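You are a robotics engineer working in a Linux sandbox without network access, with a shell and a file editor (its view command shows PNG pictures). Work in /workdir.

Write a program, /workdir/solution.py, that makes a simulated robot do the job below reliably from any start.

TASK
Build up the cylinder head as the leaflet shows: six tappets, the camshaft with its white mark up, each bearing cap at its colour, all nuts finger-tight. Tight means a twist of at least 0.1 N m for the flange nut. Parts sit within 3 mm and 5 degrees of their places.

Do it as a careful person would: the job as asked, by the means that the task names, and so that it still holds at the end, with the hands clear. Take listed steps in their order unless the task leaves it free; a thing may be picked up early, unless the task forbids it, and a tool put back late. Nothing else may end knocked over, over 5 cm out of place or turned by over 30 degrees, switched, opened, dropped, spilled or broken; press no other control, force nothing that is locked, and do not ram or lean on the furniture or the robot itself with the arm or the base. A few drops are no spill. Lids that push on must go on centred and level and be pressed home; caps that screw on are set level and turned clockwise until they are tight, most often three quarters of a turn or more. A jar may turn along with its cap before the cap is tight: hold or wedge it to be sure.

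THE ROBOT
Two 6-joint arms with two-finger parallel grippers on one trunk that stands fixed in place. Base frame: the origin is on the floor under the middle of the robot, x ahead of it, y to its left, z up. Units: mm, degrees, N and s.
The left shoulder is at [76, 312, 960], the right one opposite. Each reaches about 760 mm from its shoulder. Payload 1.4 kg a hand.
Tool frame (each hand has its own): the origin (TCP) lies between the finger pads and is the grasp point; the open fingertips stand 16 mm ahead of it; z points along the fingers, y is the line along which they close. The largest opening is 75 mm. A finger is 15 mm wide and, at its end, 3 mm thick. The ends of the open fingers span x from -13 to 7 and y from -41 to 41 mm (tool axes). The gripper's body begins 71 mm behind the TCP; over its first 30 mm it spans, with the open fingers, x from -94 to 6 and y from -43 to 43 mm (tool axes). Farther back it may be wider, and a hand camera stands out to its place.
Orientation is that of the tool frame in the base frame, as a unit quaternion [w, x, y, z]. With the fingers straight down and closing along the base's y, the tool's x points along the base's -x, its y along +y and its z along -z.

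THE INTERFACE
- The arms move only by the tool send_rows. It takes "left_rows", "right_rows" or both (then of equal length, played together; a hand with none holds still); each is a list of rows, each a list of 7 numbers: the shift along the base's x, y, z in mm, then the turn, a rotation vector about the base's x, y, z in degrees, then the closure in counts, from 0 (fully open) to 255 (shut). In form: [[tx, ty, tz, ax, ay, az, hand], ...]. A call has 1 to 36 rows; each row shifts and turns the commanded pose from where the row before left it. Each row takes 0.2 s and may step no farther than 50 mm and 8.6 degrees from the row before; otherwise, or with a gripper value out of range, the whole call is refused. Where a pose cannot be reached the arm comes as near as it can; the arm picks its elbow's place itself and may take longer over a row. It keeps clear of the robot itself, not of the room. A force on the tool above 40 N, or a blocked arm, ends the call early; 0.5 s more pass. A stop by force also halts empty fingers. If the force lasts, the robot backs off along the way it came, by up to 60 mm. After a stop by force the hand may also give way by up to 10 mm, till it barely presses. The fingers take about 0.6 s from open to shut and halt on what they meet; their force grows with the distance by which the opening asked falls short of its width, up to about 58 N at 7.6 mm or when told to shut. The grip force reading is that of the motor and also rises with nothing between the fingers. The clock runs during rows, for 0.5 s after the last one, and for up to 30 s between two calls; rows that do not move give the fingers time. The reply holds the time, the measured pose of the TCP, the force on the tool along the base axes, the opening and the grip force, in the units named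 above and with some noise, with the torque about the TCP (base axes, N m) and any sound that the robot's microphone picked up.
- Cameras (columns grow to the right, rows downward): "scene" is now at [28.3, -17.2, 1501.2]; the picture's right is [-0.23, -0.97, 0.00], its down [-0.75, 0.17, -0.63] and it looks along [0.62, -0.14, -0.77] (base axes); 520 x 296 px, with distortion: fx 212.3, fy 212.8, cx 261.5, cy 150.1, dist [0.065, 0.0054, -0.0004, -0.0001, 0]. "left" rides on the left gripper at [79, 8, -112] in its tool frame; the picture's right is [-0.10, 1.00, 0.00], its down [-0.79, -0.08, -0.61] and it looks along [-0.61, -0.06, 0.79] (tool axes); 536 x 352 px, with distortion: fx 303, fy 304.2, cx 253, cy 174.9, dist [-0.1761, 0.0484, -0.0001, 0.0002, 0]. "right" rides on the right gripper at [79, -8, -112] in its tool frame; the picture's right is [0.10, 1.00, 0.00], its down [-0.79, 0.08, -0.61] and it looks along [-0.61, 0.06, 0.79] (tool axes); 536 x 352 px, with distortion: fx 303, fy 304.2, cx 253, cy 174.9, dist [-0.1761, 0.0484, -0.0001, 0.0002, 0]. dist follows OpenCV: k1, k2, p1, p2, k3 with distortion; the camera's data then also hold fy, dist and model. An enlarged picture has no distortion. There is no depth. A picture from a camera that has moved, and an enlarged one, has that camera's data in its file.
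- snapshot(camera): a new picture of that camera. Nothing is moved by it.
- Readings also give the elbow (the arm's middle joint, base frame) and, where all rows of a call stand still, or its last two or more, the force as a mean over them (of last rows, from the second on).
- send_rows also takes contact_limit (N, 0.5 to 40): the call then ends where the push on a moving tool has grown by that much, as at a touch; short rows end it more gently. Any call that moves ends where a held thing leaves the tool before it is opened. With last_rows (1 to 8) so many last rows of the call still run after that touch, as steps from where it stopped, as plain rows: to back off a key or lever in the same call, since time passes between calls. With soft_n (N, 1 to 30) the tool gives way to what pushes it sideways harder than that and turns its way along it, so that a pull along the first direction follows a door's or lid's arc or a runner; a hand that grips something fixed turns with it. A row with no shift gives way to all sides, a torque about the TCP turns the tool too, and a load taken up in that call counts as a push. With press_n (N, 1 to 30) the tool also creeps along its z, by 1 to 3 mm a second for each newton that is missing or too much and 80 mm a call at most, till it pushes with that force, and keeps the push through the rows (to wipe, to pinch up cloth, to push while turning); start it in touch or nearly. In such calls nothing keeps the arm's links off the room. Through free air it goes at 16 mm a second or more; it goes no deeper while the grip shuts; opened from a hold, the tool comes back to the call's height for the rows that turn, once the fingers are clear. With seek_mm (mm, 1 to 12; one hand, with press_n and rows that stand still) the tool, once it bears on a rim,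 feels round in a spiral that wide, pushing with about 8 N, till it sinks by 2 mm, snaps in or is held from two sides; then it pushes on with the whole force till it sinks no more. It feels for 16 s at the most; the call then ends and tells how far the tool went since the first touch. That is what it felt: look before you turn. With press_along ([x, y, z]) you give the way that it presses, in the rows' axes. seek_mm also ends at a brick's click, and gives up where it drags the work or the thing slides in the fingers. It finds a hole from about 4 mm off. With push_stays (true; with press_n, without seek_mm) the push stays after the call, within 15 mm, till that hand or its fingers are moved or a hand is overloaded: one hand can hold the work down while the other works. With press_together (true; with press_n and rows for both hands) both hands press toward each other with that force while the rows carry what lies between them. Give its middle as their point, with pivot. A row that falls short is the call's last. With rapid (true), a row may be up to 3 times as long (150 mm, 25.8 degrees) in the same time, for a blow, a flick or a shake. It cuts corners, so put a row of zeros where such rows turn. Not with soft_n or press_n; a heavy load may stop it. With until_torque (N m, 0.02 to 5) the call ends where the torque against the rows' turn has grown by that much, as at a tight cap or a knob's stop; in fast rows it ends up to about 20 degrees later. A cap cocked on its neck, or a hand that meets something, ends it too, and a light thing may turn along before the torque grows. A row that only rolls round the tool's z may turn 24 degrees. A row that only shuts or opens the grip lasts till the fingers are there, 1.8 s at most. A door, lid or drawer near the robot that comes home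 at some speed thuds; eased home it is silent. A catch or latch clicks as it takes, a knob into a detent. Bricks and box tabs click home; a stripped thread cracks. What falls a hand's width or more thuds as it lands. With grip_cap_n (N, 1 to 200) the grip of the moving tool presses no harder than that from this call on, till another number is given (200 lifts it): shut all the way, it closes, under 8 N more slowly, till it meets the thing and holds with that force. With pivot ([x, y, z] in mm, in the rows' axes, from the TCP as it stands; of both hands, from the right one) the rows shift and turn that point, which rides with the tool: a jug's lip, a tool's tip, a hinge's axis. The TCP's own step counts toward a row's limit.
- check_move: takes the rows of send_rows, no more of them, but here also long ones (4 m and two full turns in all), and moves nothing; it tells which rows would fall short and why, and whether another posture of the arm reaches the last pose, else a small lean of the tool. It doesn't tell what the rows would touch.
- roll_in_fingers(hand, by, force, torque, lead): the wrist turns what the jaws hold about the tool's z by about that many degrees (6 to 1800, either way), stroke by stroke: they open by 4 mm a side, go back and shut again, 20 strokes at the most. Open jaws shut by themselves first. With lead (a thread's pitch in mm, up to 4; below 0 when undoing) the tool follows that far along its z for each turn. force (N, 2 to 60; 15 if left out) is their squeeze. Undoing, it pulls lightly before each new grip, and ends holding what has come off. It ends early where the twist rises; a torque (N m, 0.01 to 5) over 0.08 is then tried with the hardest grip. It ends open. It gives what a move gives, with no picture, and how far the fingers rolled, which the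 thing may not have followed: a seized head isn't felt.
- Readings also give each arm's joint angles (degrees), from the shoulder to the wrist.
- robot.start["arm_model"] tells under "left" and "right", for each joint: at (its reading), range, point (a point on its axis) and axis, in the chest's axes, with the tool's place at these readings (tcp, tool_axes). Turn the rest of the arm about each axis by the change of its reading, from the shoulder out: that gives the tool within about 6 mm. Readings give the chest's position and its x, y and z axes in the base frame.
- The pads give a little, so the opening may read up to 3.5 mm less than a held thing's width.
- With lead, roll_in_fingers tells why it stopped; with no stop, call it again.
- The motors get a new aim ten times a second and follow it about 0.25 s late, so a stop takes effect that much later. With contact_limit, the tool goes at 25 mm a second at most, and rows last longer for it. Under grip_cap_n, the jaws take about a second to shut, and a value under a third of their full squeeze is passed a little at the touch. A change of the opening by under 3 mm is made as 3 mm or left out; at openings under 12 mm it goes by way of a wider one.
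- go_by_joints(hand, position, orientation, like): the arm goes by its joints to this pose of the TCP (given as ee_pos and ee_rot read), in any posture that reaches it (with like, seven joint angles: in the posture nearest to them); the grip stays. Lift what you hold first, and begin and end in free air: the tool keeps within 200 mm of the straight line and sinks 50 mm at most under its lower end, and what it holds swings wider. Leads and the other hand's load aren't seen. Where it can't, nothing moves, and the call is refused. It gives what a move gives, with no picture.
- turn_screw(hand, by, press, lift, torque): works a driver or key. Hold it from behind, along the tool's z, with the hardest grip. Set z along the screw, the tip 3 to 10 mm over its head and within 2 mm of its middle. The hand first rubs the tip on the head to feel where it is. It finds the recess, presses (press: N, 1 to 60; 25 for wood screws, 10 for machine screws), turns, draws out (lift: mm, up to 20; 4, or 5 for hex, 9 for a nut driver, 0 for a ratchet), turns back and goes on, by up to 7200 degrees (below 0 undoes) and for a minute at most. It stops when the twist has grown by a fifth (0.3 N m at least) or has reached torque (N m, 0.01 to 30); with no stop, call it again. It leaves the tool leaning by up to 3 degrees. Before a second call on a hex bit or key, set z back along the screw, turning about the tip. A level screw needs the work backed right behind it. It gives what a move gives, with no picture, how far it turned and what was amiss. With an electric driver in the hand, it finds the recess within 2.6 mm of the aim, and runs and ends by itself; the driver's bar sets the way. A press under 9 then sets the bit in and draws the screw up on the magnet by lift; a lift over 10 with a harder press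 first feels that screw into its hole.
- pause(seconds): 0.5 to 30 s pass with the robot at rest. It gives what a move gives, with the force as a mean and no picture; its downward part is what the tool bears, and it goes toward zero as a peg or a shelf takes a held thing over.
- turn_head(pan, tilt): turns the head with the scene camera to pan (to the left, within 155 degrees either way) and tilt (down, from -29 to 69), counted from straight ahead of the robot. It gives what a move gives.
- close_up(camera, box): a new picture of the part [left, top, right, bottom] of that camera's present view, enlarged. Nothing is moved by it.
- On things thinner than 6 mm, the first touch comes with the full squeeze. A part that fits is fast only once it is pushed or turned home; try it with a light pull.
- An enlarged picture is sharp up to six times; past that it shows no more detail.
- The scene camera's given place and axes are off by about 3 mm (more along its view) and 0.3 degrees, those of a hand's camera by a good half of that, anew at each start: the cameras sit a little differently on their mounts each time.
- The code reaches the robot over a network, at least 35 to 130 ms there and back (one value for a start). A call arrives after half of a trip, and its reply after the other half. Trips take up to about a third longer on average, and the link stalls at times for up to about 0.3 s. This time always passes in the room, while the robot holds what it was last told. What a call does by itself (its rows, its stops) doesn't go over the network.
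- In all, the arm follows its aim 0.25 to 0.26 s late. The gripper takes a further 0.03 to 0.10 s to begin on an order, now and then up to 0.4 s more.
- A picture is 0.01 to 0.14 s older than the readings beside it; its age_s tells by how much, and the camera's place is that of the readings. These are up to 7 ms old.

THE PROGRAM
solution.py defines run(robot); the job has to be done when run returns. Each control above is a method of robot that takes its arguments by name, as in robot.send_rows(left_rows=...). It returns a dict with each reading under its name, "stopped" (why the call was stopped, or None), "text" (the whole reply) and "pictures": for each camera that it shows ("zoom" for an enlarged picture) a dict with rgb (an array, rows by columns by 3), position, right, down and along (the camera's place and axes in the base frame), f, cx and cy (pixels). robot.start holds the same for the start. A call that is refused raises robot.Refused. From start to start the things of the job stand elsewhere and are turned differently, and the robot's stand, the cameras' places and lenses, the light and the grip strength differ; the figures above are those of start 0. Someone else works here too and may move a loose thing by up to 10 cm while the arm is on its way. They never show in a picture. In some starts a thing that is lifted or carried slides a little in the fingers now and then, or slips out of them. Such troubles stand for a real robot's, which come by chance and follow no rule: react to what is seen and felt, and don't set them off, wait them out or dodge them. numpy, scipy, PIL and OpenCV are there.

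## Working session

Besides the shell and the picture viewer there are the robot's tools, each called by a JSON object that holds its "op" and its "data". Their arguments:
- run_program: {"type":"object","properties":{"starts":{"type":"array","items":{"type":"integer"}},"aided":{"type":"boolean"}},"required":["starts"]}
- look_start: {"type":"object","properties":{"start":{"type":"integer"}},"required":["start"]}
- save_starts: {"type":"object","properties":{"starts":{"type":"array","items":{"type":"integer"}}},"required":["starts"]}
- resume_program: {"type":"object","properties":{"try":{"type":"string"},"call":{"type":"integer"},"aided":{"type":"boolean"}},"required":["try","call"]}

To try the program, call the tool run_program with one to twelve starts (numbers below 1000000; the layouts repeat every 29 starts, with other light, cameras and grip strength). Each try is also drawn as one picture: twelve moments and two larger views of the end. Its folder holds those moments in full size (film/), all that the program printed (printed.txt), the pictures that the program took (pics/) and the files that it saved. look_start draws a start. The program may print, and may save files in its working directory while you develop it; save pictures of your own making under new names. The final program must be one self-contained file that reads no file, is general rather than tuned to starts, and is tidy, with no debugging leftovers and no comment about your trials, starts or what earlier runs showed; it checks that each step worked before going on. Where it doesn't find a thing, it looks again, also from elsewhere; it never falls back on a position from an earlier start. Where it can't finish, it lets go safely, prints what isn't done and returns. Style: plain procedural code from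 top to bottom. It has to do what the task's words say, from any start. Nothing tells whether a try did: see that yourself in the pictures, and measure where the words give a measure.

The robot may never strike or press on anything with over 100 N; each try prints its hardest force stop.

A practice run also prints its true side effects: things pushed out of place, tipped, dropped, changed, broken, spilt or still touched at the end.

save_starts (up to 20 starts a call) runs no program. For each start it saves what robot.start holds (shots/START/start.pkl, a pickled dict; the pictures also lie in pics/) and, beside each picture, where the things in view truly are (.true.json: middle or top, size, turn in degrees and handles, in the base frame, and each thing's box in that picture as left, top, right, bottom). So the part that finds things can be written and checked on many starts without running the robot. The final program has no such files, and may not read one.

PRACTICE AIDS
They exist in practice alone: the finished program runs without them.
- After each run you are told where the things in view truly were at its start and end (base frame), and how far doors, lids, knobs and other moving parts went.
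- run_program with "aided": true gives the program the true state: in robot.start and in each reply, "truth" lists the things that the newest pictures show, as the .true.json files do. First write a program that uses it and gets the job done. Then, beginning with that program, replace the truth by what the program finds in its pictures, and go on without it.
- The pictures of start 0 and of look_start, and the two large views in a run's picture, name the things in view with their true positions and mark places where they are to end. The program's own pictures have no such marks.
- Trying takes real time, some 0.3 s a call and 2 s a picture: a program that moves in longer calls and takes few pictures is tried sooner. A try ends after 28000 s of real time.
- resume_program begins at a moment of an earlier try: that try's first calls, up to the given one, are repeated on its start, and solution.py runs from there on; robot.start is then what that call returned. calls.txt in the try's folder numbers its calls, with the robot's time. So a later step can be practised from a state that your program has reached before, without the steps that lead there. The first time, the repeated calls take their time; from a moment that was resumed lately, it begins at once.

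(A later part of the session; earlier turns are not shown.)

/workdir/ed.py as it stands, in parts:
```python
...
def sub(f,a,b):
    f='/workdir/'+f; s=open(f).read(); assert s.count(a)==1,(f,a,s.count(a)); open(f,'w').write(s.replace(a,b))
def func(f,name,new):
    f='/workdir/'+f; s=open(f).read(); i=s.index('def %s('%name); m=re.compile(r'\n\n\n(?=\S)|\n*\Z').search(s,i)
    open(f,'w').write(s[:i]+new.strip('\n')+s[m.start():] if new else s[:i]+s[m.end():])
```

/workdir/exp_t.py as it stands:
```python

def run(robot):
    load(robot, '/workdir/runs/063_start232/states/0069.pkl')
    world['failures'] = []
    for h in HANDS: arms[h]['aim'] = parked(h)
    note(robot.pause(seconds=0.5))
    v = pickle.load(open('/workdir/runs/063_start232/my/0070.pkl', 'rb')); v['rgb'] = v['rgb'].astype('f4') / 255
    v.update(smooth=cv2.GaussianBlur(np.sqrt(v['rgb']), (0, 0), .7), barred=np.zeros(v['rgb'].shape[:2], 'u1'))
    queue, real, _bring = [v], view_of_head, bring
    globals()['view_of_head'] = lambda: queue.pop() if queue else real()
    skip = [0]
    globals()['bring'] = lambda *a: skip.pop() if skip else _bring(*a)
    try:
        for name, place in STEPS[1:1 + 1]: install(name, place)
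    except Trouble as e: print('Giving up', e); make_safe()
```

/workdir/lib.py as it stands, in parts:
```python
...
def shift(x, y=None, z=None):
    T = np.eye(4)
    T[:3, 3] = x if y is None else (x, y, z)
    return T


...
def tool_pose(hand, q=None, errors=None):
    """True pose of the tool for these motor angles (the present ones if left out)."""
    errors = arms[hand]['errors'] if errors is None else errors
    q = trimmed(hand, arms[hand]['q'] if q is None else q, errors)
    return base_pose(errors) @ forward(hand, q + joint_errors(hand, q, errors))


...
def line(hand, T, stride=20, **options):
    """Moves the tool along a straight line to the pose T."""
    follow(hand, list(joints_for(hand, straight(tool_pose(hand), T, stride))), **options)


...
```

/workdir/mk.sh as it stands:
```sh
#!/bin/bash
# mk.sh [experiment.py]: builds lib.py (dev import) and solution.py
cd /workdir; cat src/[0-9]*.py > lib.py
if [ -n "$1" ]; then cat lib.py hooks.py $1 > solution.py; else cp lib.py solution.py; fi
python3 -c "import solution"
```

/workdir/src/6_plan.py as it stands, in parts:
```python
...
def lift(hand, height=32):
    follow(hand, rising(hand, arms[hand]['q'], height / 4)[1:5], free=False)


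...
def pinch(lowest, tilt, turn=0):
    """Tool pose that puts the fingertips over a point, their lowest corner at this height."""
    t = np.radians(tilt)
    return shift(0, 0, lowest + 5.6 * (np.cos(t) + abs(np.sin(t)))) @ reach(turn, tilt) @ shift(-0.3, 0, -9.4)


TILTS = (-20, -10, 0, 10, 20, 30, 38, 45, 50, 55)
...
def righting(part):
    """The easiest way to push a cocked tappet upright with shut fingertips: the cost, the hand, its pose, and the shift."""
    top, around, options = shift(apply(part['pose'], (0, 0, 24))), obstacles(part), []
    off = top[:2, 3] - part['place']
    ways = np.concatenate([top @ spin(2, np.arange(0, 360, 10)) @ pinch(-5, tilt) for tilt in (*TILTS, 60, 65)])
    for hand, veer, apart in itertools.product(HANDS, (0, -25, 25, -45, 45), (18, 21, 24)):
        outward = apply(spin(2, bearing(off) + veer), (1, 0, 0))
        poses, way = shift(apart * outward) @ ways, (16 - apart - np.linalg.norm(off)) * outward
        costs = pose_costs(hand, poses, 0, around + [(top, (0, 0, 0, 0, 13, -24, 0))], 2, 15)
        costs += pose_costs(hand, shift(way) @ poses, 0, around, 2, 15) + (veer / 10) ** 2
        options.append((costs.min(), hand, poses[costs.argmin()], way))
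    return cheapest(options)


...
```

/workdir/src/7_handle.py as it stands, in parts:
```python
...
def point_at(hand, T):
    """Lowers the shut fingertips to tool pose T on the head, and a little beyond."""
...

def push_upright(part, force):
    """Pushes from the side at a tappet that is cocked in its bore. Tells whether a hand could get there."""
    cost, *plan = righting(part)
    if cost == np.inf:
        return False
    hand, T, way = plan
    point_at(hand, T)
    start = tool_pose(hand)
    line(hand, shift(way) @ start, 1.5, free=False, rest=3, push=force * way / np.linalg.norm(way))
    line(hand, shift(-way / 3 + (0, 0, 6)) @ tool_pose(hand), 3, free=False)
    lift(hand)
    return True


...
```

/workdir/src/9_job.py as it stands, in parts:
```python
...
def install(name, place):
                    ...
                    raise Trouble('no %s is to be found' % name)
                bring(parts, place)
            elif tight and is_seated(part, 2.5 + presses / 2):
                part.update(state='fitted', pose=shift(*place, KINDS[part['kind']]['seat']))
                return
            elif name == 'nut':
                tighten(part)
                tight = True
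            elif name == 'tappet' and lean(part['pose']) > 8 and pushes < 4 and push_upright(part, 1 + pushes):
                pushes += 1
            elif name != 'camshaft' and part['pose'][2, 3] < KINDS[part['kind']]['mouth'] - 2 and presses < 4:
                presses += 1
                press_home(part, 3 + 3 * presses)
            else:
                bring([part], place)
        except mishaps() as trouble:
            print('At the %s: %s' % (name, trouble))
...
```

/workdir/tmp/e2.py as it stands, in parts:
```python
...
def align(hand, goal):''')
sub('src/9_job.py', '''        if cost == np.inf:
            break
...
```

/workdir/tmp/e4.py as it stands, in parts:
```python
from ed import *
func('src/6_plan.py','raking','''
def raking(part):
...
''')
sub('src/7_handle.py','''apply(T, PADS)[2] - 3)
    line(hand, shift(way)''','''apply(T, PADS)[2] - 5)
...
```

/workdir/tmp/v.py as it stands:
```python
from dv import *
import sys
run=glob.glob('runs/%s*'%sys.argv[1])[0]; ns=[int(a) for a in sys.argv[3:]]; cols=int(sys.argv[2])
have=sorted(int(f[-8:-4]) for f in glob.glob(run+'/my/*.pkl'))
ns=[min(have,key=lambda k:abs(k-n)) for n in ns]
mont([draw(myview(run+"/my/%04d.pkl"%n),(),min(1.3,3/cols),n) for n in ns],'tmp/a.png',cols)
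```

View /workdir/tmp/a.png

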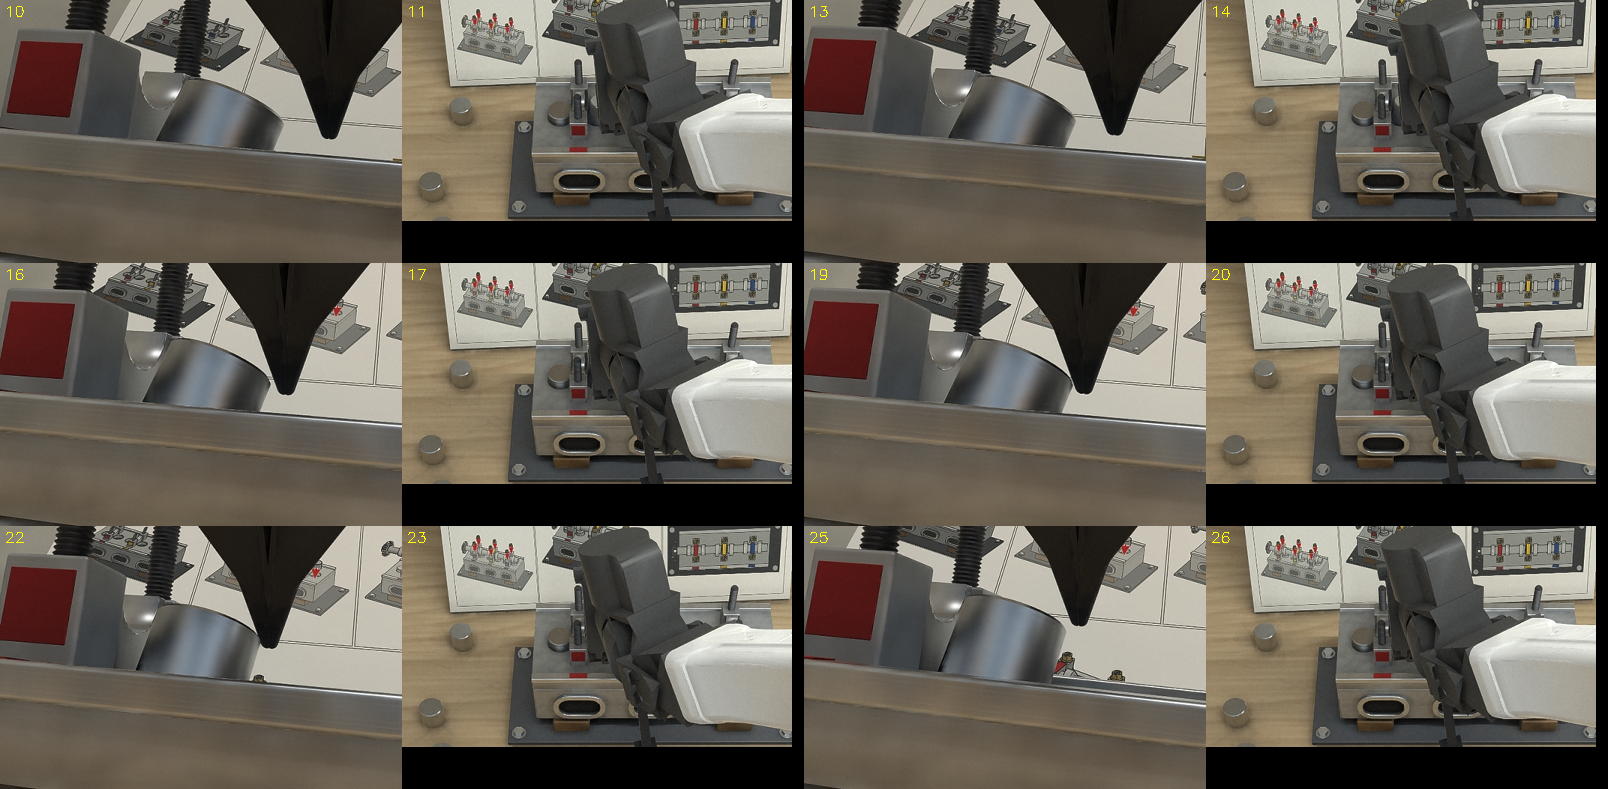

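```bash
cd /workdir && cat > tmp/e.py <<'EOF'
from ed import *
func('src/7_handle.py', 'push_upright', '''def push_upright(part, force):
    """Bears on the low side of a tappet that is cocked in its bore, and strokes it upward. Tells whether a hand could get there."""
    cost, *plan = righting(part)
    if cost == np.inf:
        return False
    hand, T, way = plan
    point_at(hand, T)
    start = tool_pose(hand)
    for rise in (0, 20):
        line(hand, shift(way + (0, 0, rise)) @ start, 1.5, free=False, push=force * way / np.linalg.norm(way))
    lift(hand)
    return True
''')
sub('src/6_plan.py', "pinch(-5, tilt) for tilt in (*TILTS, 60, 65)", "pinch(-7, tilt) for tilt in (*TILTS, 60, 65)")
sub('src/9_job.py', "push_upright(part, 1 + pushes)", "push_upright(part, 1.5 + pushes / 2)")
EOF
./py tmp/e.py; python3 mkres.py 063_start232 69 1 1 skip && ./mk.sh exp_t.py
```

```text
(no output)
```

{"op": "resume_program", "data": {"try": "063_start232", "call": 101}}

```text
start 232: the program ran to its end; ended at 214 s after 33 calls; force stops 0; side effects: none; picture: runs/068_start232/film.png
truly, at the start (base frame, mm): bucket tappet middle [530.0, 177.0, 752.0], turned 26.0 degrees; bucket tappet middle [591.0, 195.0, 752.0], turned -96.0 degrees; bucket tappet middle [507.0, 381.0, 752.0], turned -110.0 degrees; bucket tappet middle [704.0, 173.0, 752.0], turned 15.0 degrees; bucket tappet middle [646.0, 196.0, 752.0], turned 131.0 degrees; bucket tappet middle [603.0, 290.0, 752.0], turned -96.0 degrees; camshaft middle [429.0, -342.0, 775.0], turned -94.0 degrees; red-marked bearing cap middle [542.0, -425.0, 749.0], turned 129.0 degrees; blue-marked bearing cap middle [561.0, -317.0, 749.0], turned 53.0 degrees; flange nut middle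 [492.0, 103.0, 745.0], turned -146.0 degrees; flange nut middle [402.0, 340.0, 745.0], turned 18.0 degrees; flange nut middle [461.0, 249.0, 745.0], turned 62.0 degrees; flange nut middle [398.0, 93.0, 745.0], turned 1.0 degrees; flange nut middle [435.0, 205.0, 745.0], turned 135.0 degrees; flange nut middle [486.0, 298.0, 745.0], turned 30.0 degrees; camshaft cradle middle [428.0, -356.0, 757.0], turned -94.0 degrees
truly, at the end (base frame, mm): bucket tappet middle [530.0, 177.0, 752.0], turned 26.0 degrees; bucket tappet middle [591.0, 195.0, 752.0], turned -96.0 degrees; bucket tappet middle [507.0, 381.0, 752.0], turned -110.0 degrees; bucket tappet middle [704.0, 173.0, 752.0], turned 15.0 degrees; bucket tappet middle [625.0, 50.0, 828.0], turned 84.0 degrees; bucket tappet middle [625.0, 10.0, 828.0], turned -159.0 degrees; camshaft middle [429.0, -342.0, 775.0], turned -94.0 degrees; red-marked bearing cap middle [542.0, -425.0, 749.0], turned 129.0 degrees; yellow-marked bearing cap middle [755.0, -303.0, 749.0], turned -129.0 degrees; blue-marked bearing cap middle [561.0, -317.0, 749.0], turned 53.0 degrees; flange nut middle [492.0, 103.0, 745.0], turned -146.0 degrees; flange nut middle [402.0, 340.0, 745.0], turned 18.0 degrees; flange nut middle [461.0, 249.0, 745.0], turned 62.0 degrees; flange nut middle [398.0, 93.0, 745.0], turned 1.0 degrees; flange nut middle [435.0, 205.0, 745.0], turned 135.0 degrees; camshaft cradle middle [428.0, -356.0, 757.0], turned -94.0 degrees
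```

```bash
cd /workdir && cut -c1-200 runs/068_start232/say.txt | grep -v "nudge\|look_at_load\|sight" | head -50; grep -v "^\[" runs/068_start232/log.txt | sed -n 8,13p | cut -c1-200
```

```text
[0] STEP tappet (0, 60) 148.1
[1] newly_at [ -0.89  61.38  -3.23   5.06  17.53 -88.48]
[1] righting 8 ('right', array([13.57, 34.26, 20.66]), array([-6.23, 11.6 , -0.  ]))
[8] settle 0.74 [ 6.83 34.14 35.18]
[9] land [ 5.05 32.91 21.94] [-0.12  1.34 -0.1  -0.09  0.03 -0.1 ]
[12] push_upright True 1.5 cpu 3
[17] newly_at [ 0.1  59.58 -5.76  1.97  5.33  0.  ]
[24] settle 0.4 [-6.58 57.62 38.52]
[25] land [-7.59 56.96 30.28] [-0.16  1.41 -0.13 -0.17  0.01  0.02]
[26] work_in [-6.01 48.51 13.78] [ 0.34  2.96  1.93  5.15 -1.42  0.08]
[27] press_home 6
[32] newly_at [ -0.08  59.74 -12.76   0.83   1.15  -0.  ]
8 send_rows {'right_rows': 17} t 165.5 ([631.2, -14.6, 870.3], [0.7, 0.1, 0.5], [0.04, -0.03, -0.02], 0.0, 40.0, [31, 50, 0, 82, -17, 109, 7]) []
9 send_rows {'right_rows': 6} t 167.3 ([629.6, -15.7, 857.0], [-2.8, -1.4, 1.9], [-0.03, -0.01, -0.01], 0.0, 40.2, [31, 51, 0, 82, -17, 109, 7]) []
10 send_rows {'right_rows': 10} t 169.9 ([623.7, -4.9, 858.6], [-1.3, -4.2, 1.2], [0.01, 0.01, 0.03], 0.0, 39.7, [32, 51, 0, 82, -17, 110, 8]) []
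11 send_rows {'right_rows': 14} t 173.3 ([620.1, -1.4, 868.3], [0.3, -0.6, -2.6], [0.02, -0.07, -0.02], 0.0, 39.8, [33, 50, 0, 82, -14, 110, 8]) []
12 send_rows {'right_rows': 5} t 175.0 ([621.0, -5.2, 894.1], [-0.6, -0.1, -2.8], [0.08, -0.09, 0.0], 0.0, 40.1, [32, 47, 0, 80, -10, 110, 8]) []
13 send_rows {'right_rows': 2} t 176.1 ([622.5, -4.4, 935.1], [-0.6, -0.4, -1.5], [0.05, 0.0, 0.01], 0.0, 40.0, [32, 44, 0, 77, -5, 110, 8]) []
```

```bash
cd /workdir && rm -rf tmp/src_069 && cp -r src tmp/src_069 && ./mk.sh exp_0.py
```

```text
(no output)
```

{"op": "run_program", "data": {"starts": [261,290,266,276,281,272,263,278]}}

```text
start 261: the program ran to its end; ended at 3349 s after 1547 calls; force stops 0; side effects: none; picture: runs/069_start261/film.png
truly, at the start (base frame, mm): bucket tappet middle [530.0, 177.0, 752.0], turned 26.0 degrees; bucket tappet middle [591.0, 195.0, 752.0], turned -96.0 degrees; bucket tappet middle [507.0, 381.0, 752.0], turned -110.0 degrees; bucket tappet middle [704.0, 173.0, 752.0], turned 15.0 degrees; bucket tappet middle [646.0, 196.0, 752.0], turned 131.0 degrees; bucket tappet middle [603.0, 290.0, 752.0], turned -96.0 degrees; camshaft middle [429.0, -342.0, 775.0], turned -94.0 degrees; red-marked bearing cap middle [542.0, -425.0, 749.0], turned 129.0 degrees; yellow-marked bearing cap middle [755.0, -303.0, 749.0], turned -129.0 degrees; flange nut middle [492.0, 103.0, 745.0], turned -146.0 degrees; flange nut middle [402.0, 340.0, 745.0], turned 18.0 degrees; flange nut middle [461.0, 249.0, 745.0], turned 62.0 degrees; flange nut middle [398.0, 93.0, 745.0], turned 1.0 degrees; flange nut middle [435.0, 205.0, 745.0], turned 135.0 degrees; flange nut middle [486.0, 298.0, 745.0], turned 30.0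 degrees; camshaft cradle middle [428.0, -356.0, 757.0], turned -94.0 degrees
truly, at the end (base frame, mm): bucket tappet middle [625.0, -30.0, 828.0], turned 18.0 degrees; bucket tappet middle [625.0, 10.0, 828.0], turned -156.0 degrees; bucket tappet middle [625.0, -70.0, 828.0], turned -85.0 degrees; bucket tappet middle [625.0, -150.0, 828.0], turned 26.0 degrees; bucket tappet middle [625.0, -110.0, 828.0], turned 109.0 degrees; bucket tappet middle [625.0, 50.0, 828.0], turned -147.0 degrees; camshaft middle [625.0, -37.0, 855.0], turned -90.0 degrees; red-marked bearing cap middle [625.0, 30.0, 864.0], turned 90.0 degrees; yellow-marked bearing cap middle [625.0, -51.0, 864.0], turned -90.0 degrees; blue-marked bearing cap middle [625.0, -130.0, 864.0], turned 90.0 degrees; flange nut middle [601.0, -50.0, 879.0], turned -164.0 degrees; flange nut middle [601.0, -130.0, 879.0], turned 40.0 degrees; flange nut middle [649.0, -130.0, 879.0], turned 21.0 degrees; flange nut middle [649.0, -50.0, 879.0], turned -67.0 degrees; flange nut middle [601.0, 30.0, 879.0], turned 63.0 degrees; flange nut middle [649.0, 30.0, 879.0], turned -58.0 degrees
The head is built up and all nuts are tight.

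start 290: the program ran to its end; ended at 3140 s after 1459 calls; force stops 1, the hardest at 40 N; side effects: none; picture: runs/069_start290/film.png
truly, at the start (base frame, mm): bucket tappet middle [530.0, 177.0, 752.0], turned 26.0 degrees; bucket tappet middle [591.0, 196.0, 752.0], turned -96.0 degrees; bucket tappet middle [507.0, 381.0, 752.0], turned -110.0 degrees; bucket tappet middle [704.0, 173.0, 752.0], turned 15.0 degrees; bucket tappet middle [646.0, 196.0, 752.0], turned 131.0 degrees; bucket tappet middle [603.0, 290.0, 752.0], turned -96.0 degrees; camshaft middle [429.0, -342.0, 775.0], turned -94.0 degrees; red-marked bearing cap middle [542.0, -425.0, 749.0], turned 129.0 degrees; blue-marked bearing cap middle [561.0, -317.0, 749.0], turned 53.0 degrees; flange nut middle [492.0, 103.0, 745.0], turned -146.0 degrees; flange nut middle [402.0, 340.0, 745.0], turned 18.0 degrees; flange nut middle [461.0, 249.0, 745.0], turned 62.0 degrees; flange nut middle [398.0, 93.0, 745.0], turned 1.0 degrees; flange nut middle [435.0, 205.0, 745.0], turned 135.0 degrees; flange nut middle [486.0, 298.0, 745.0], turned 30.0 degrees; camshaft cradle middle [428.0, -356.0, 757.0], turned -94.0 degrees
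truly, at the end (base frame, mm): bucket tappet middle [625.0, -30.0, 828.0], turned 13.0 degrees; bucket tappet middle [625.0, 10.0, 828.0], turned -144.0 degrees; bucket tappet middle [625.0, -70.0, 828.0], turned -111.0 degrees; bucket tappet middle [625.0, -150.0, 828.0], turned 28.0 degrees; bucket tappet middle [625.0, -110.0, 828.0], turned 111.0 degrees; bucket tappet middle [625.0, 50.0, 828.0], turned -148.0 degrees; camshaft middle [625.0, -37.0, 855.0], turned -90.0 degrees; red-marked bearing cap middle [625.0, 30.0, 864.0], turned 90.0 degrees; yellow-marked bearing cap middle [625.0, -50.0, 864.0], turned -90.0 degrees; blue-marked bearing cap middle [625.0, -130.0, 864.0], turned 90.0 degrees; flange nut middle [601.0, -50.0, 879.0], turned 160.0 degrees; flange nut middle [601.0, -130.0, 879.0], turned -19.0 degrees; flange nut middle [649.0, -130.0, 879.0], turned 49.0 degrees; flange nut middle [649.0, -50.0, 879.0], turned -20.0 degrees; flange nut middle [601.0, 30.0, 879.0], turned 49.0 degrees; flange nut middle [649.0, 30.0, 879.0], turned 59.0 degrees
At the tappet: the left arm did not get there: stopped in row 18 (left hand): the force on the tool passed its limit at 40 N (the readings are from after the stop); the commanded pose is now the measured one
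The head is built up and all nuts are tight.

start 266: the program ran to its end; ended at 2865 s after 1314 calls; force stops 0; side effects: none; picture: runs/069_start266/film.png
truly, at the start (base frame, mm): bucket tappet middle [531.0, 200.0, 752.0], turned 66.0 degrees; bucket tappet middle [451.0, 322.0, 752.0], turned -66.0 degrees; bucket tappet middle [505.0, 354.0, 752.0], turned 127.0 degrees; bucket tappet middle [648.0, 241.0, 752.0], turned 37.0 degrees; bucket tappet middle [519.0, 286.0, 752.0], turned 81.0 degrees; camshaft middle [411.0, -155.0, 775.0], turned -83.0 degrees; red-marked bearing cap middle [550.0, -265.0, 749.0], turned -11.0 degrees; yellow-marked bearing cap middle [709.0, -331.0, 749.0], turned -119.0 degrees; blue-marked bearing cap middle [630.0, -241.0, 749.0], turned -38.0 degrees; flange nut middle [426.0, 223.0, 745.0], turned 95.0 degrees; flange nut middle [352.0, 210.0, 745.0], turned -154.0 degrees; flange nut middle [392.0, 290.0, 745.0], turned -14.0 degrees; flange nut middle [442.0, 127.0, 745.0], turned -24.0 degrees; flange nut middle [580.0, 282.0, 745.0], turned -47.0 degrees; flange nut middle [420.0, 371.0, 745.0], turned 2.0 degrees; camshaft cradle middle [413.0, -169.0, 757.0], turned -83.0 degrees
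truly, at the end (base frame, mm): bucket tappet middle [575.0, -20.0, 828.0], turned 177.0 degrees; bucket tappet middle [575.0, 20.0, 828.0], turned -87.0 degrees; bucket tappet middle [575.0, 60.0, 828.0], turned 43.0 degrees; bucket tappet middle [575.0, -60.0, 828.0], turned 4.0 degrees; bucket tappet middle [575.0, 100.0, 828.0], turned -42.0 degrees; bucket tappet middle [575.0, -100.0, 828.0], turned -155.0 degrees; camshaft middle [575.0, 13.0, 855.0], turned -90.0 degrees; red-marked bearing cap middle [575.0, 80.0, 864.0], turned -91.0 degrees; yellow-marked bearing cap middle [575.0, -1.0, 864.0], turned -90.0 degrees; blue-marked bearing cap middle [575.0, -81.0, 864.0], turned -90.0 degrees; flange nut middle [599.0, 80.0, 879.0], turned 10.0 degrees; flange nut middle [599.0, -80.0, 879.0], turned 165.0 degrees; flange nut middle [551.0, -80.0, 879.0], turned -19.0 degrees; flange nut middle [599.0, 0.0, 879.0], turned -61.0 degrees; flange nut middle [551.0, 0.0, 879.0], turned -71.0 degrees; flange nut middle [551.0, 80.0, 879.0], turned -94.0 degrees
The head is built up and all nuts are tight.

start 276: the program ran to its end; ended at 2979 s after 1410 calls; force stops 0; side effects: none; picture: runs/069_start276/film.png
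truly, at the start (base frame, mm): bucket tappet middle [391.0, 153.0, 752.0], turned 29.0 degrees; bucket tappet middle [540.0, 218.0, 752.0], turned 93.0 degrees; bucket tappet middle [358.0, 374.0, 752.0], turned -136.0 degrees; bucket tappet middle [594.0, 204.0, 752.0], turned 43.0 degrees; bucket tappet middle [688.0, 273.0, 752.0], turned -14.0 degrees; bucket tappet middle [506.0, 296.0, 752.0], turned 178.0 degrees; camshaft middle [393.0, -293.0, 775.0], turned -99.0 degrees; yellow-marked bearing cap middle [608.0, -359.0, 749.0], turned -103.0 degrees; blue-marked bearing cap middle [505.0, -302.0, 749.0], turned -128.0 degrees; flange nut middle [386.0, 257.0, 745.0], turned -154.0 degrees; flange nut middle [359.0, 316.0, 745.0], turned 91.0 degrees; flange nut middle [457.0, 385.0, 745.0], turned -73.0 degrees; flange nut middle [393.0, 66.0, 745.0], turned 143.0 degrees; flange nut middle [452.0, 184.0, 745.0], turned -173.0 degrees; flange nut middle [546.0, 337.0, 745.0], turned 92.0 degrees; camshaft cradle middle [391.0, -306.0, 757.0], turned -99.0 degrees
truly, at the end (base frame, mm): bucket tappet middle [575.0, 10.0, 828.0], turned 38.0 degrees; bucket tappet middle [575.0, 50.0, 828.0], turned 56.0 degrees; bucket tappet middle [575.0, -110.0, 828.0], turned -65.0 degrees; bucket tappet middle [575.0, -30.0, 828.0], turned -18.0 degrees; bucket tappet middle [575.0, -150.0, 828.0], turned 107.0 degrees; bucket tappet middle [575.0, -70.0, 828.0], turned -171.0 degrees; camshaft middle [575.0, -37.0, 855.0], turned -90.0 degrees; red-marked bearing cap middle [575.0, 30.0, 864.0], turned -90.0 degrees; yellow-marked bearing cap middle [575.0, -51.0, 864.0], turned -90.0 degrees; blue-marked bearing cap middle [575.0, -131.0, 864.0], turned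 -90.0 degrees; flange nut middle [599.0, -130.0, 879.0], turned 171.0 degrees; flange nut middle [551.0, -130.0, 879.0], turned 100.0 degrees; flange nut middle [551.0, 30.0, 879.0], turned -75.0 degrees; flange nut middle [599.0, -50.0, 879.0], turned 114.0 degrees; flange nut middle [551.0, -50.0, 879.0], turned 168.0 degrees; flange nut middle [599.0, 30.0, 879.0], turned 84.0 degrees
At the tappet: the tappet has slipped out
At the tappet: the tappet has slipped out
The head is built up and all nuts are tight.

start 281: the program ran to its end; ended at 2565 s after 1164 calls; force stops 0; side effects: none; picture: runs/069_start281/film.png
truly, at the start (base frame, mm): bucket tappet middle [312.0, 22.0, 752.0], turned -106.0 degrees; bucket tappet middle [515.0, 145.0, 752.0], turned -108.0 degrees; bucket tappet middle [371.0, 288.0, 752.0], turned -179.0 degrees; bucket tappet middle [535.0, -66.0, 752.0], turned 167.0 degrees; bucket tappet middle [556.0, 244.0, 752.0], turned 64.0 degrees; bucket tappet middle [506.0, 256.0, 752.0], turned 69.0 degrees; camshaft middle [234.0, -358.0, 775.0], turned -105.0 degrees; red-marked bearing cap middle [473.0, -354.0, 749.0], turned -125.0 degrees; yellow-marked bearing cap middle [482.0, -434.0, 749.0], turned -63.0 degrees; blue-marked bearing cap middle [345.0, -336.0, 749.0], turned 0.0 degrees; flange nut middle [303.0, 142.0, 745.0], turned -117.0 degrees; flange nut middle [281.0, 82.0, 745.0], turned -165.0 degrees; flange nut middle [258.0, 303.0, 745.0], turned -179.0 degrees; flange nut middle [223.0, 10.0, 745.0], turned 29.0 degrees; flange nut middle [232.0, 118.0, 745.0], turned 97.0 degrees; flange nut middle [386.0, 220.0, 745.0], turned 60.0 degrees
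truly, at the end (base frame, mm): bucket tappet middle [425.0, -40.0, 828.0], turned 39.0 degrees; bucket tappet middle [425.0, 0.0, 828.0], turned 142.0 degrees; bucket tappet middle [425.0, -200.0, 828.0], turned -33.0 degrees; bucket tappet middle [425.0, -120.0, 828.0], turned 168.0 degrees; bucket tappet middle [425.0, -80.0, 828.0], turned -17.0 degrees; bucket tappet middle [425.0, -160.0, 828.0], turned -41.0 degrees; camshaft middle [425.0, -87.0, 855.0], turned -90.0 degrees; red-marked bearing cap middle [425.0, -20.0, 864.0], turned -91.0 degrees; yellow-marked bearing cap middle [425.0, -100.0, 864.0], turned -90.0 degrees; blue-marked bearing cap middle [425.0, -180.0, 864.0], turned 90.0 degrees; flange nut middle [449.0, -20.0, 879.0], turned -142.0 degrees; flange nut middle [449.0, -100.0, 879.0], turned 170.0 degrees; flange nut middle [401.0, -180.0, 879.0], turned -166.0 degrees; flange nut middle [449.0, -180.0, 879.0], turned -39.0 degrees; flange nut middle [401.0, -100.0, 879.0], turned 50.0 degrees; flange nut middle [401.0, -20.0, 879.0], turned 102.0 degrees
At the yellow cap: the yellow cap has slipped out
The head is built up and all nuts are tight.

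start 272: the program ran to its end; ended at 2817 s after 1273 calls; force stops 0; side effects: none; picture: runs/069_start272/film.png
truly, at the start (base frame, mm): bucket tappet middle [357.0, 28.0, 752.0], turned -21.0 degrees; bucket tappet middle [405.0, 116.0, 752.0], turned 133.0 degrees; bucket tappet middle [508.0, 191.0, 752.0], turned 65.0 degrees; bucket tappet middle [679.0, 55.0, 752.0], turned -72.0 degrees; bucket tappet middle [541.0, 70.0, 752.0], turned -71.0 degrees; bucket tappet middle [552.0, 137.0, 752.0], turned -103.0 degrees; camshaft middle [293.0, -378.0, 775.0], turned -98.0 degrees; red-marked bearing cap middle [400.0, -366.0, 749.0], turned -99.0 degrees; yellow-marked bearing cap middle [447.0, -464.0, 749.0], turned -25.0 degrees; blue-marked bearing cap middle [593.0, -405.0, 749.0], turned -148.0 degrees; flange nut middle [365.0, -66.0, 745.0], turned 96.0 degrees; flange nut middle [260.0, 49.0, 745.0], turned 146.0 degrees; flange nut middle [376.0, 234.0, 745.0], turned -14.0 degrees; flange nut middle [274.0, -90.0, 745.0], turned 175.0 degrees; flange nut middle [408.0, 173.0, 745.0], turned -31.0 degrees; flange nut middle [329.0, 122.0, 745.0], turned 55.0 degrees
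truly, at the end (base frame, mm): bucket tappet middle [475.0, -90.0, 828.0], turned 136.0 degrees; bucket tappet middle [475.0, -170.0, 828.0], turned 178.0 degrees; bucket tappet middle [475.0, -50.0, 828.0], turned 14.0 degrees; bucket tappet middle [475.0, -250.0, 828.0], turned 66.0 degrees; bucket tappet middle [475.0, -210.0, 828.0], turned -80.0 degrees; bucket tappet middle [475.0, -130.0, 828.0], turned -109.0 degrees; camshaft middle [475.0, -136.0, 855.0], turned -90.0 degrees; red-marked bearing cap middle [475.0, -70.0, 864.0], turned -90.0 degrees; yellow-marked bearing cap middle [475.0, -150.0, 864.0], turned -90.0 degrees; blue-marked bearing cap middle [475.0, -230.0, 864.0], turned -90.0 degrees; flange nut middle [499.0, -230.0, 879.0], turned 72.0 degrees; flange nut middle [499.0, -150.0, 879.0], turned 67.0 degrees; flange nut middle [451.0, -70.0, 879.0], turned 8.0 degrees; flange nut middle [451.0, -150.0, 879.0], turned 130.0 degrees; flange nut middle [451.0, -230.0, 879.0], turned 160.0 degrees; flange nut middle [499.0, -70.0, 879.0], turned 30.0 degrees
At the nut: the fingers do not get round the nut
At the nut: the fingers do not get round the nut
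The head is built up and all nuts are tight.

start 263: the program ran to its end; ended at 2615 s after 1179 calls; force stops 1, the hardest at 40 N; side effects: none; picture: runs/069_start263/film.png
truly, at the start (base frame, mm): bucket tappet middle [380.0, 216.0, 752.0], turned -10.0 degrees; bucket tappet middle [391.0, 313.0, 752.0], turned -40.0 degrees; bucket tappet middle [323.0, 373.0, 752.0], turned 35.0 degrees; bucket tappet middle [429.0, 257.0, 752.0], turned -99.0 degrees; bucket tappet middle [588.0, 260.0, 752.0], turned 17.0 degrees; bucket tappet middle [505.0, 313.0, 752.0], turned 106.0 degrees; camshaft middle [266.0, -230.0, 775.0], turned -97.0 degrees; red-marked bearing cap middle [459.0, -261.0, 749.0], turned -144.0 degrees; yellow-marked bearing cap middle [611.0, -363.0, 749.0], turned 130.0 degrees; blue-marked bearing cap middle [535.0, -219.0, 749.0], turned 164.0 degrees; flange nut middle [278.0, 191.0, 745.0], turned -119.0 degrees; flange nut middle [270.0, 261.0, 745.0], turned -46.0 degrees; flange nut middle [250.0, 357.0, 745.0], turned 82.0 degrees; flange nut middle [237.0, 129.0, 745.0], turned -69.0 degrees; flange nut middle [328.0, 210.0, 745.0], turned 6.0 degrees; flange nut middle [302.0, 312.0, 745.0], turned -121.0 degrees
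truly, at the end (base frame, mm): bucket tappet middle [475.0, 60.0, 828.0], turned -140.0 degrees; bucket tappet middle [475.0, -100.0, 828.0], turned 77.0 degrees; bucket tappet middle [475.0, 100.0, 828.0], turned 40.0 degrees; bucket tappet middle [475.0, -60.0, 828.0], turned -123.0 degrees; bucket tappet middle [475.0, 20.0, 828.0], turned -44.0 degrees; bucket tappet middle [475.0, -20.0, 828.0], turned 27.0 degrees; camshaft middle [475.0, 13.0, 855.0], turned -90.0 degrees; red-marked bearing cap middle [475.0, 80.0, 864.0], turned 91.0 degrees; yellow-marked bearing cap middle [475.0, 0.0, 864.0], turned 91.0 degrees; blue-marked bearing cap middle [475.0, -80.0, 864.0], turned 90.0 degrees; flange nut middle [499.0, -80.0, 879.0], turned 177.0 degrees; flange nut middle [499.0, 80.0, 879.0], turned -150.0 degrees; flange nut middle [451.0, -80.0, 879.0], turned -74.0 degrees; flange nut middle [451.0, 80.0, 879.0], turned -33.0 degrees; flange nut middle [499.0, 0.0, 879.0], turned -59.0 degrees; flange nut middle [451.0, 0.0, 879.0], turned 101.0 degrees
At the nut: the left arm did not get there: stopped in row 1 (left hand): the force on the tool passed its limit at 40 N (the readings are from after the stop); the commanded pose is now the measured one
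The head is built up and all nuts are tight.

start 278: the program ran to its end; ended at 2512 s after 1133 calls; force stops 0; side effects: none; picture: runs/069_start278/film.png
truly, at the start (base frame, mm): bucket tappet middle [528.0, 119.0, 752.0], turned 170.0 degrees; bucket tappet middle [562.0, 213.0, 752.0], turned -108.0 degrees; bucket tappet middle [501.0, 177.0, 752.0], turned -116.0 degrees; bucket tappet middle [657.0, 109.0, 752.0], turned 34.0 degrees; bucket tappet middle [637.0, 183.0, 752.0], turned 39.0 degrees; bucket tappet middle [680.0, 241.0, 752.0], turned -47.0 degrees; camshaft middle [335.0, -310.0, 775.0], turned -87.0 degrees; red-marked bearing cap middle [448.0, -415.0, 749.0], turned 66.0 degrees; yellow-marked bearing cap middle [367.0, -497.0, 749.0], turned 71.0 degrees; blue-marked bearing cap middle [529.0, -301.0, 749.0], turned 139.0 degrees; flange nut middle [411.0, 21.0, 745.0], turned -41.0 degrees; flange nut middle [324.0, 109.0, 745.0], turned -14.0 degrees; flange nut middle [318.0, 267.0, 745.0], turned 43.0 degrees; flange nut middle [422.0, 112.0, 745.0], turned -80.0 degrees; flange nut middle [370.0, 140.0, 745.0], turned -52.0 degrees; flange nut middle [280.0, 122.0, 745.0], turned 85.0 degrees
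truly, at the end (base frame, mm): bucket tappet middle [525.0, -40.0, 828.0], turned -151.0 degrees; bucket tappet middle [525.0, 0.0, 828.0], turned 152.0 degrees; bucket tappet middle [525.0, -80.0, 828.0], turned -131.0 degrees; bucket tappet middle [525.0, -200.0, 828.0], turned 132.0 degrees; bucket tappet middle [525.0, -120.0, 828.0], turned 130.0 degrees; bucket tappet middle [525.0, -160.0, 828.0], turned -136.0 degrees; camshaft middle [525.0, -87.0, 855.0], turned -90.0 degrees; red-marked bearing cap middle [525.0, -20.0, 864.0], turned 89.0 degrees; yellow-marked bearing cap middle [525.0, -101.0, 864.0], turned 90.0 degrees; blue-marked bearing cap middle [525.0, -180.0, 864.0], turned 90.0 degrees; flange nut middle [549.0, -100.0, 879.0], turned -29.0 degrees; flange nut middle [549.0, -20.0, 879.0], turned -61.0 degrees; flange nut middle [501.0, -180.0, 879.0], turned -11.0 degrees; flange nut middle [549.0, -180.0, 879.0], turned -124.0 degrees; flange nut middle [501.0, -20.0, 879.0], turned -69.0 degrees; flange nut middle [501.0, -100.0, 879.0], turned 46.0 degrees
The head is built up and all nuts are tight.
```

```bash
cd /workdir; for r in 290 263 272; do f=runs/069_start$r; echo == $r; grep -n TROUBLE $f/say.txt | cut -c1-120; n=$(grep -n TROUBLE $f/say.txt | head -1 | cut -d: -f1); sed -n "$((n-16)),$((n+4))p" $f/say.txt | cut -c1-170; done
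```

```text
== 290
153:[176] TROUBLE At the tappet: the left arm did not get there: stopped in row 18 (left hand): the force on the tool pa
1203:[1459] TROUBLE The head is built up and all nuts are tight.
[155] sight right 0 0.15 [ 0.  0.  0.  0. -0.  0.] chi 0.0 q [ 24.  50.  72.   7.  81. -16.]
[155] look_at_work 0.15 [-0.05 20.02 -2.02 -3.61 -2.24  0.02]
[156] work_in [-1.66 20.01 -7.8  -3.42 -2.19  0.02] [-0.18  2.47  0.99  2.96  0.04  0.32]
[157] look_at_load 0.29 [20.15 -0.22 26.63]
[157] sight right 0 0.18 [ 0.  0.  0.  0. -0. -0.] chi 0.0 q [ 24.  50.  74.   6.  80. -16.]
[157] look_at_work 0.18 [-1.66 20.01 -7.8  -3.42 -2.19  0.02]
[159] let_go
[164] newly_at [-0.24 20.45 -8.2  -2.47 -4.26  0.  ]
[168] sight left 18 0.6 [-0.6  0.7  0.9  0.2 -0.1  0.1] chi 10.1 q [32. 50. 67.  6. 99. 11.]
[170] sight left 8 0.59 [-0.4  0.2  0.3 -0.  -0.  -0.1] chi 4.8 q [32. 52. 69.  3. 99. 11.]
[171] nudge [ 0.    1.11  0.   -0.77  0.   -0.35] [ 0.    0.7   0.05 -0.95  0.   -0.32]
[172] nudge [0.   0.39 0.   0.11 0.   0.  ] [ 0.    1.17 -0.04  0.26  0.    0.  ]
[173] nudge [ 0.   -0.71  0.   -0.2   0.    0.18] [ 0.    0.01 -0.01 -0.01  0.    0.11]
[174] nudge [ 0.   -0.72  0.   -0.19  0.    0.  ] [ 0.   -0.38 -0.04 -0.03  0.    0.  ]
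[174] settle 1.02 [-6.71 22.33 32.25]
[175] land [-6.87 22.45 30.6 ] [-0.06  1.44 -0.29  0.15 -0.01  0.07]
[176] TROUBLE At the tappet: the left arm did not get there: stopped in row 18 (left hand): the force on the tool passed its limit at 40 N (the readings are from after th
[177] set_fingers 0.0
[183] newly_at [ -0.16  20.02 -11.75  -0.11  -2.89   0.  ]
[183] STEP tappet (0, -20) 296.1
[184] route ===== tappet [-118.  430.] -> [  0. -20.] left az 50 tilt 30 via [-174.  102.] cost 50
== 263
598:[683] TROUBLE At the nut: the left arm did not get there: stopped in row 1 (left hand): the force on the tool passed
986:[1179] TROUBLE The head is built up and all nuts are tight.
[659] settle 0.25 [-30.08  -2.36  63.98]
[661] set_fingers 27.9
[664] sight left 0 0.49 [ 0.1  0.3 -0.2  0.   0.   0. ] chi 0.4 q [ 46.  39.  75.  47. 124.  58.]
[664] nut_height 43.6
[664] settle 0.34 [-28.87  -0.97  63.29]
[666] set_fingers 28.2
[669] sight left 0 0.48 [ 0.2  0.5 -0.   0.   0.   0.1] chi 0.9 q [ 46.  39.  74.  48. 125.  59.]
[669] nut_height 43.5
[675] newly_at [-24.13   0.05  44.86  -0.32   0.1  -46.89]
[675] STEP nut (24, 80) 1345.3
[676] route ===== nut [-197.  191.] -> [24. 80.] left az -103 tilt 20 via None cost 17
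[679] lie_of nut 679 [-197.  191.  -88.] 0.65 0
[679] look_at True 0.65 [-197.26  190.14  -83.85] lean 0
[681] look_at True 0.62 [-197.08  189.79  -83.49] lean 0
[682] nudge [ 0.   0.   0.   0.  -0.3 -1.2] [ 0.   -0.08  0.   -0.01 -0.1  -1.29]
[682] settle 0.72 [-195.97  193.09  -69.76]
[683] TROUBLE At the nut: the left arm did not get there: stopped in row 1 (left hand): the force on the tool passed its limit at 40 N (the readings are from after the st
[684] set_fingers 26.2
[689] newly_at None
[696] recognise {'camshaft': [], 'cap': [], 'tappet': [], 'nut': [[-225, 356], [-205, 261], [-195, 188], [-237, 129]]} [124.  18.  -5.]
[696] route ===== nut [-205.  261.] -> [24. 80.] left az 77 tilt 20 via None cost 17
== 272
720:[850] TROUBLE At the nut: the fingers do not get round the nut
745:[886] TROUBLE At the nut: the fingers do not get round the nut
1049:[1273] TROUBLE The head is built up and all nuts are tight.
[836] nudge [ 0.    0.73  0.    0.   -0.32  1.37] [ 0.09  0.12 -0.11 -0.11  0.29  1.31]
[837] nudge [ 0.    0.71  0.    0.   -0.65 -1.07] [ 0.09  0.19 -0.2   0.3   0.3  -0.5 ]
[838] nudge [ 0.    0.62  0.    0.   -0.7  -0.25] [ 0.14  0.11 -0.02  0.08  0.5  -0.19]
[838] settle 3.06 [-108.     82.35  -66.99]
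[840] look_at True 0.63 [-107.42   82.34  -85.76] lean 0
[841] nudge [ 0.    0.38  0.    0.23 -0.58  0.35] [ 0.19  0.   -0.09  0.11  0.68  0.16]
[842] nudge [ 0.    0.43  0.    0.27 -0.81  0.48] [ 0.03  0.03 -0.11  0.09 -0.16  0.4 ]
[843] nudge [ 0.    0.45  0.    0.31 -0.61  0.  ] [ 0.06  0.06 -0.07  0.02 -0.03  0.  ]
[844] nudge [-0.9   0.34  0.    0.42 -2.35  0.  ] [-0.28 -0.21 -0.26  0.67 -1.68  0.01]
[844] settle 3.69 [-109.58   85.89  -66.56]
[846] look_at True 0.63 [-107.99   82.85  -85.88] lean 0
[847] nudge [-0.17  0.57  0.    0.    0.   -0.28] [ 0.42  0.23 -0.08 -0.09  1.47  0.  ]
[848] nudge [-0.94  0.32  0.    0.32 -2.23  0.  ] [-0.35 -0.2  -0.12  0.41 -1.24  0.  ]
[849] nudge [-0.15  0.63  0.    0.    0.    0.  ] [ 0.29  0.2  -0.09  0.    0.71  0.  ]
[850] nudge [-0.88  0.42  0.    0.17 -1.7   0.  ] [-0.49 -0.28 -0.04  0.37 -1.54  0.  ]
[850] settle 3.57 [-110.71   85.89  -66.57]
[850] TROUBLE At the nut: the fingers do not get round the nut
[851] set_fingers 46.7
[857] newly_at None
[864] recognise {'camshaft': [], 'cap': [], 'tappet': [], 'nut': [[-67, 323], [-99, 384], [-110, 84]]} [191. -80.   1.]
[864] route ===== nut [-67. 323.] -> [-24.  80.] right az 52 tilt 30 via None cost 19
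```

```bash
cd /workdir && grep -E "^(17[3-8]) " runs/069_start290/log.txt | cut -c1-260; grep -E "^(68[0-5]) " runs/069_start263/log.txt | cut -c1-260; grep -E "^(8(2[6-9]|3[0-8])) " runs/069_start272/log.txt | cut -c1-200; grep -E "^\[8(2[0-9]|3[0-5])\]" runs/069_start272/say.txt | cut -c1-150; ./py tmp/v.py 069_start263 2 679 681; cp tmp/a.png tmp/b.png;  ./py tmp/v.py 069_start272 2 834 840 846 876
```

```text
173 send_rows {'left_rows': 17} t 278.5 ([615.1, -30.6, 867.5], [-0.6, 0.5, -2.7], [0.0, -0.02, 0.01], 0.0, 18.7, [32, 54, 0, 69, 2, 99, 11]) []
174 send_rows {'left_rows': 5} t 280.1 ([616.1, -30.8, 872.0], [1.6, -0.5, -1.0], [0.04, 0.02, 0.01], 0.0, 18.5, [32, 53, 0, 69, 2, 99, 11]) []
175 send_rows {'left_rows': 6} t 281.9 ([615.9, -30.5, 870.4], [-1.7, 0.1, 0.8], [0.02, 0.04, 0.03], 0.0, 19.0, [32, 53, 0, 69, 2, 99, 11]) []
176 send_rows {'left_rows': 21} t 285.9 ([616.9, -15.0, 855.4], [-2.4, 0.4, 1.8], [0.03, 0.09, -0.03], 0.0, 0.0, [32, 54, 0, 70, 2, 101, 11]) ['stops so far: 1, the hardest at 40 N', 'stopped in row 18 (left hand): the force on the tool passed its limit at 40 
177 send_rows {'left_rows': 1} t 286.6 ([617.0, -15.1, 855.7], [0.0, 0.5, 1.2], [0.04, 0.01, 0.03], 0.0, 0.1, [32, 54, 0, 70, 2, 101, 11]) ['stops so far: 1, the hardest at 40 N']
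178 send_rows {'left_rows': 5} t 288.2 ([615.1, -13.8, 896.8], [0.6, -0.4, -2.5], [-0.02, -0.09, 0.0], 0.0, 0.0, [32, 50, 0, 66, 10, 101, 11]) ['stops so far: 1, the hardest at 40 N']
680 send_rows {'left_rows': 7} t 1354.0 ([278.6, 189.3, 758.0], [0.3, 0.6, 1.9], [-0.01, 0.04, 0.0], 34.0, 0.1, [23, 16, 0, 144, 16, 70, -81]) []
681 close_up {'camera': 'left', 'box': [177, 92, 329, 192]} t None 
682 send_rows {'left_rows': 17} t 1358.1 ([280.2, 189.4, 758.3], [-0.8, 1.3, -0.6], [-0.01, -0.04, 0.03], 34.0, 0.0, [23, 16, 0, 144, 16, 70, -82]) []
683 send_rows {'left_rows': 1, 'grip_cap_n': 40} t 1359.3 ([281.4, 189.1, 759.5], [0.7, 0.3, 0.7], [-0.03, 0.0, 0.01], 12.2, 30.9, [23, 16, 0, 144, 16, 70, -82]) ['stops so far: 1, the hardest at 40 N', 'stopped in row 1 (left hand): the force on the tool pass
684 send_rows {'left_rows': 1} t 1360.2 ([281.4, 189.1, 759.4], [0.8, 0.3, 0.5], [0.01, 0.0, 0.0], 26.2, 0.1, [23, 16, 0, 144, 16, 70, -82]) ['stops so far: 1, the hardest at 40 N']
685 send_rows {'left_rows': 5} t 1361.8 ([282.6, 189.4, 808.2], [0.0, 0.3, -2.8], [-0.02, -0.07, 0.03], 26.2, 0.1, [23, 6, 0, 140, 30, 70, -82]) ['stops so far: 1, the hardest at 40 N']
826 go_by_joints {'hand': 'right', 'position': [230.0, -500.0, 1020.0], 'like': [-43.063199613778956, 5.095881924320244, 0.0, 90.15111536111877, 84.75300271456098, 90.0, -43.063199613778956], 'orienta
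827 close_up {'camera': 'scene', 'box': [252, 120, 338, 170]} t None 
828 close_up {'camera': 'scene', 'box': [252, 120, 338, 170]} t None 
829 send_rows {'right_rows': 20} t 1693.8 ([358.3, -56.3, 794.1], [1.0, -0.2, 1.5], [-0.02, 0.1, 0.05], 33.8, 0.1, [40, 29, 0, 113, 20, 101, 37]) []
830 pause {'seconds': 0.5} t 1694.8 []
831 pause {'seconds': 0.5} t 1695.9 []
832 close_up {'camera': 'right', 'box': [156, 35, 343, 158]} t None 
833 send_rows {'right_rows': 7} t 1698.8 ([362.9, -59.7, 766.3], [-3.1, 0.5, 5.6], [-0.19, -0.39, -0.11], 33.8, 0.0, [40, 33, 0, 114, 15, 102, 36]) []
834 close_up {'camera': 'right', 'box': [172, 79, 328, 182]} t None 
835 send_rows {'right_rows': 17} t 1702.9 ([363.2, -59.4, 765.9], [-2.5, -1.5, 2.9], [-0.09, -0.32, -0.07], 33.8, 0.3, [40, 33, 0, 114, 15, 102, 37]) []
836 send_rows {'right_rows': 17} t 1706.9 ([364.0, -58.0, 765.7], [-2.0, -1.7, 3.2], [-0.12, -0.32, -0.11], 33.8, 0.4, [40, 33, 0, 114, 15, 103, 38]) []
837 send_rows {'right_rows': 17} t 1710.9 ([363.8, -58.9, 765.1], [-2.2, -0.1, 4.5], [-0.11, -0.45, -0.1], 34.0, 0.1, [40, 33, 0, 114, 15, 103, 37]) []
838 send_rows {'right_rows': 17} t 1714.8 ([363.7, -59.7, 764.5], [-1.9, -1.0, 4.6], [-0.11, -0.49, -0.12], 34.0, 0.4, [40, 34, 0, 114, 15, 103, 37]) []
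[821] sight right 0 0.49 [-0.  -0.2 -0.  -0.   0.  -0. ] chi 0.2 q [ 20.  46.  62.  62.  53. -77.]
[821] nut_height 43.8
[827] newly_at [23.89 80.07 44.49 -0.24  1.59  1.92]
[827] STEP nut (-24, 80) 1688.1
[828] route ===== nut [-110.   84.] -> [-24.  80.] right az 2 tilt 20 via None cost 16
[832] lie_of nut 832 [-110.   84.  -88.] 0.59 0
[832] look_at True 0.59 [-107.83   83.01  -84.97] lean 0
[834] look_at True 0.63 [-107.98   83.14  -85.21] lean 0
[835] nudge [ 0.    0.89  0.   -0.42  0.27  0.3 ] [ 0.    0.15 -0.08 -0.06  0.82  0.17]
```

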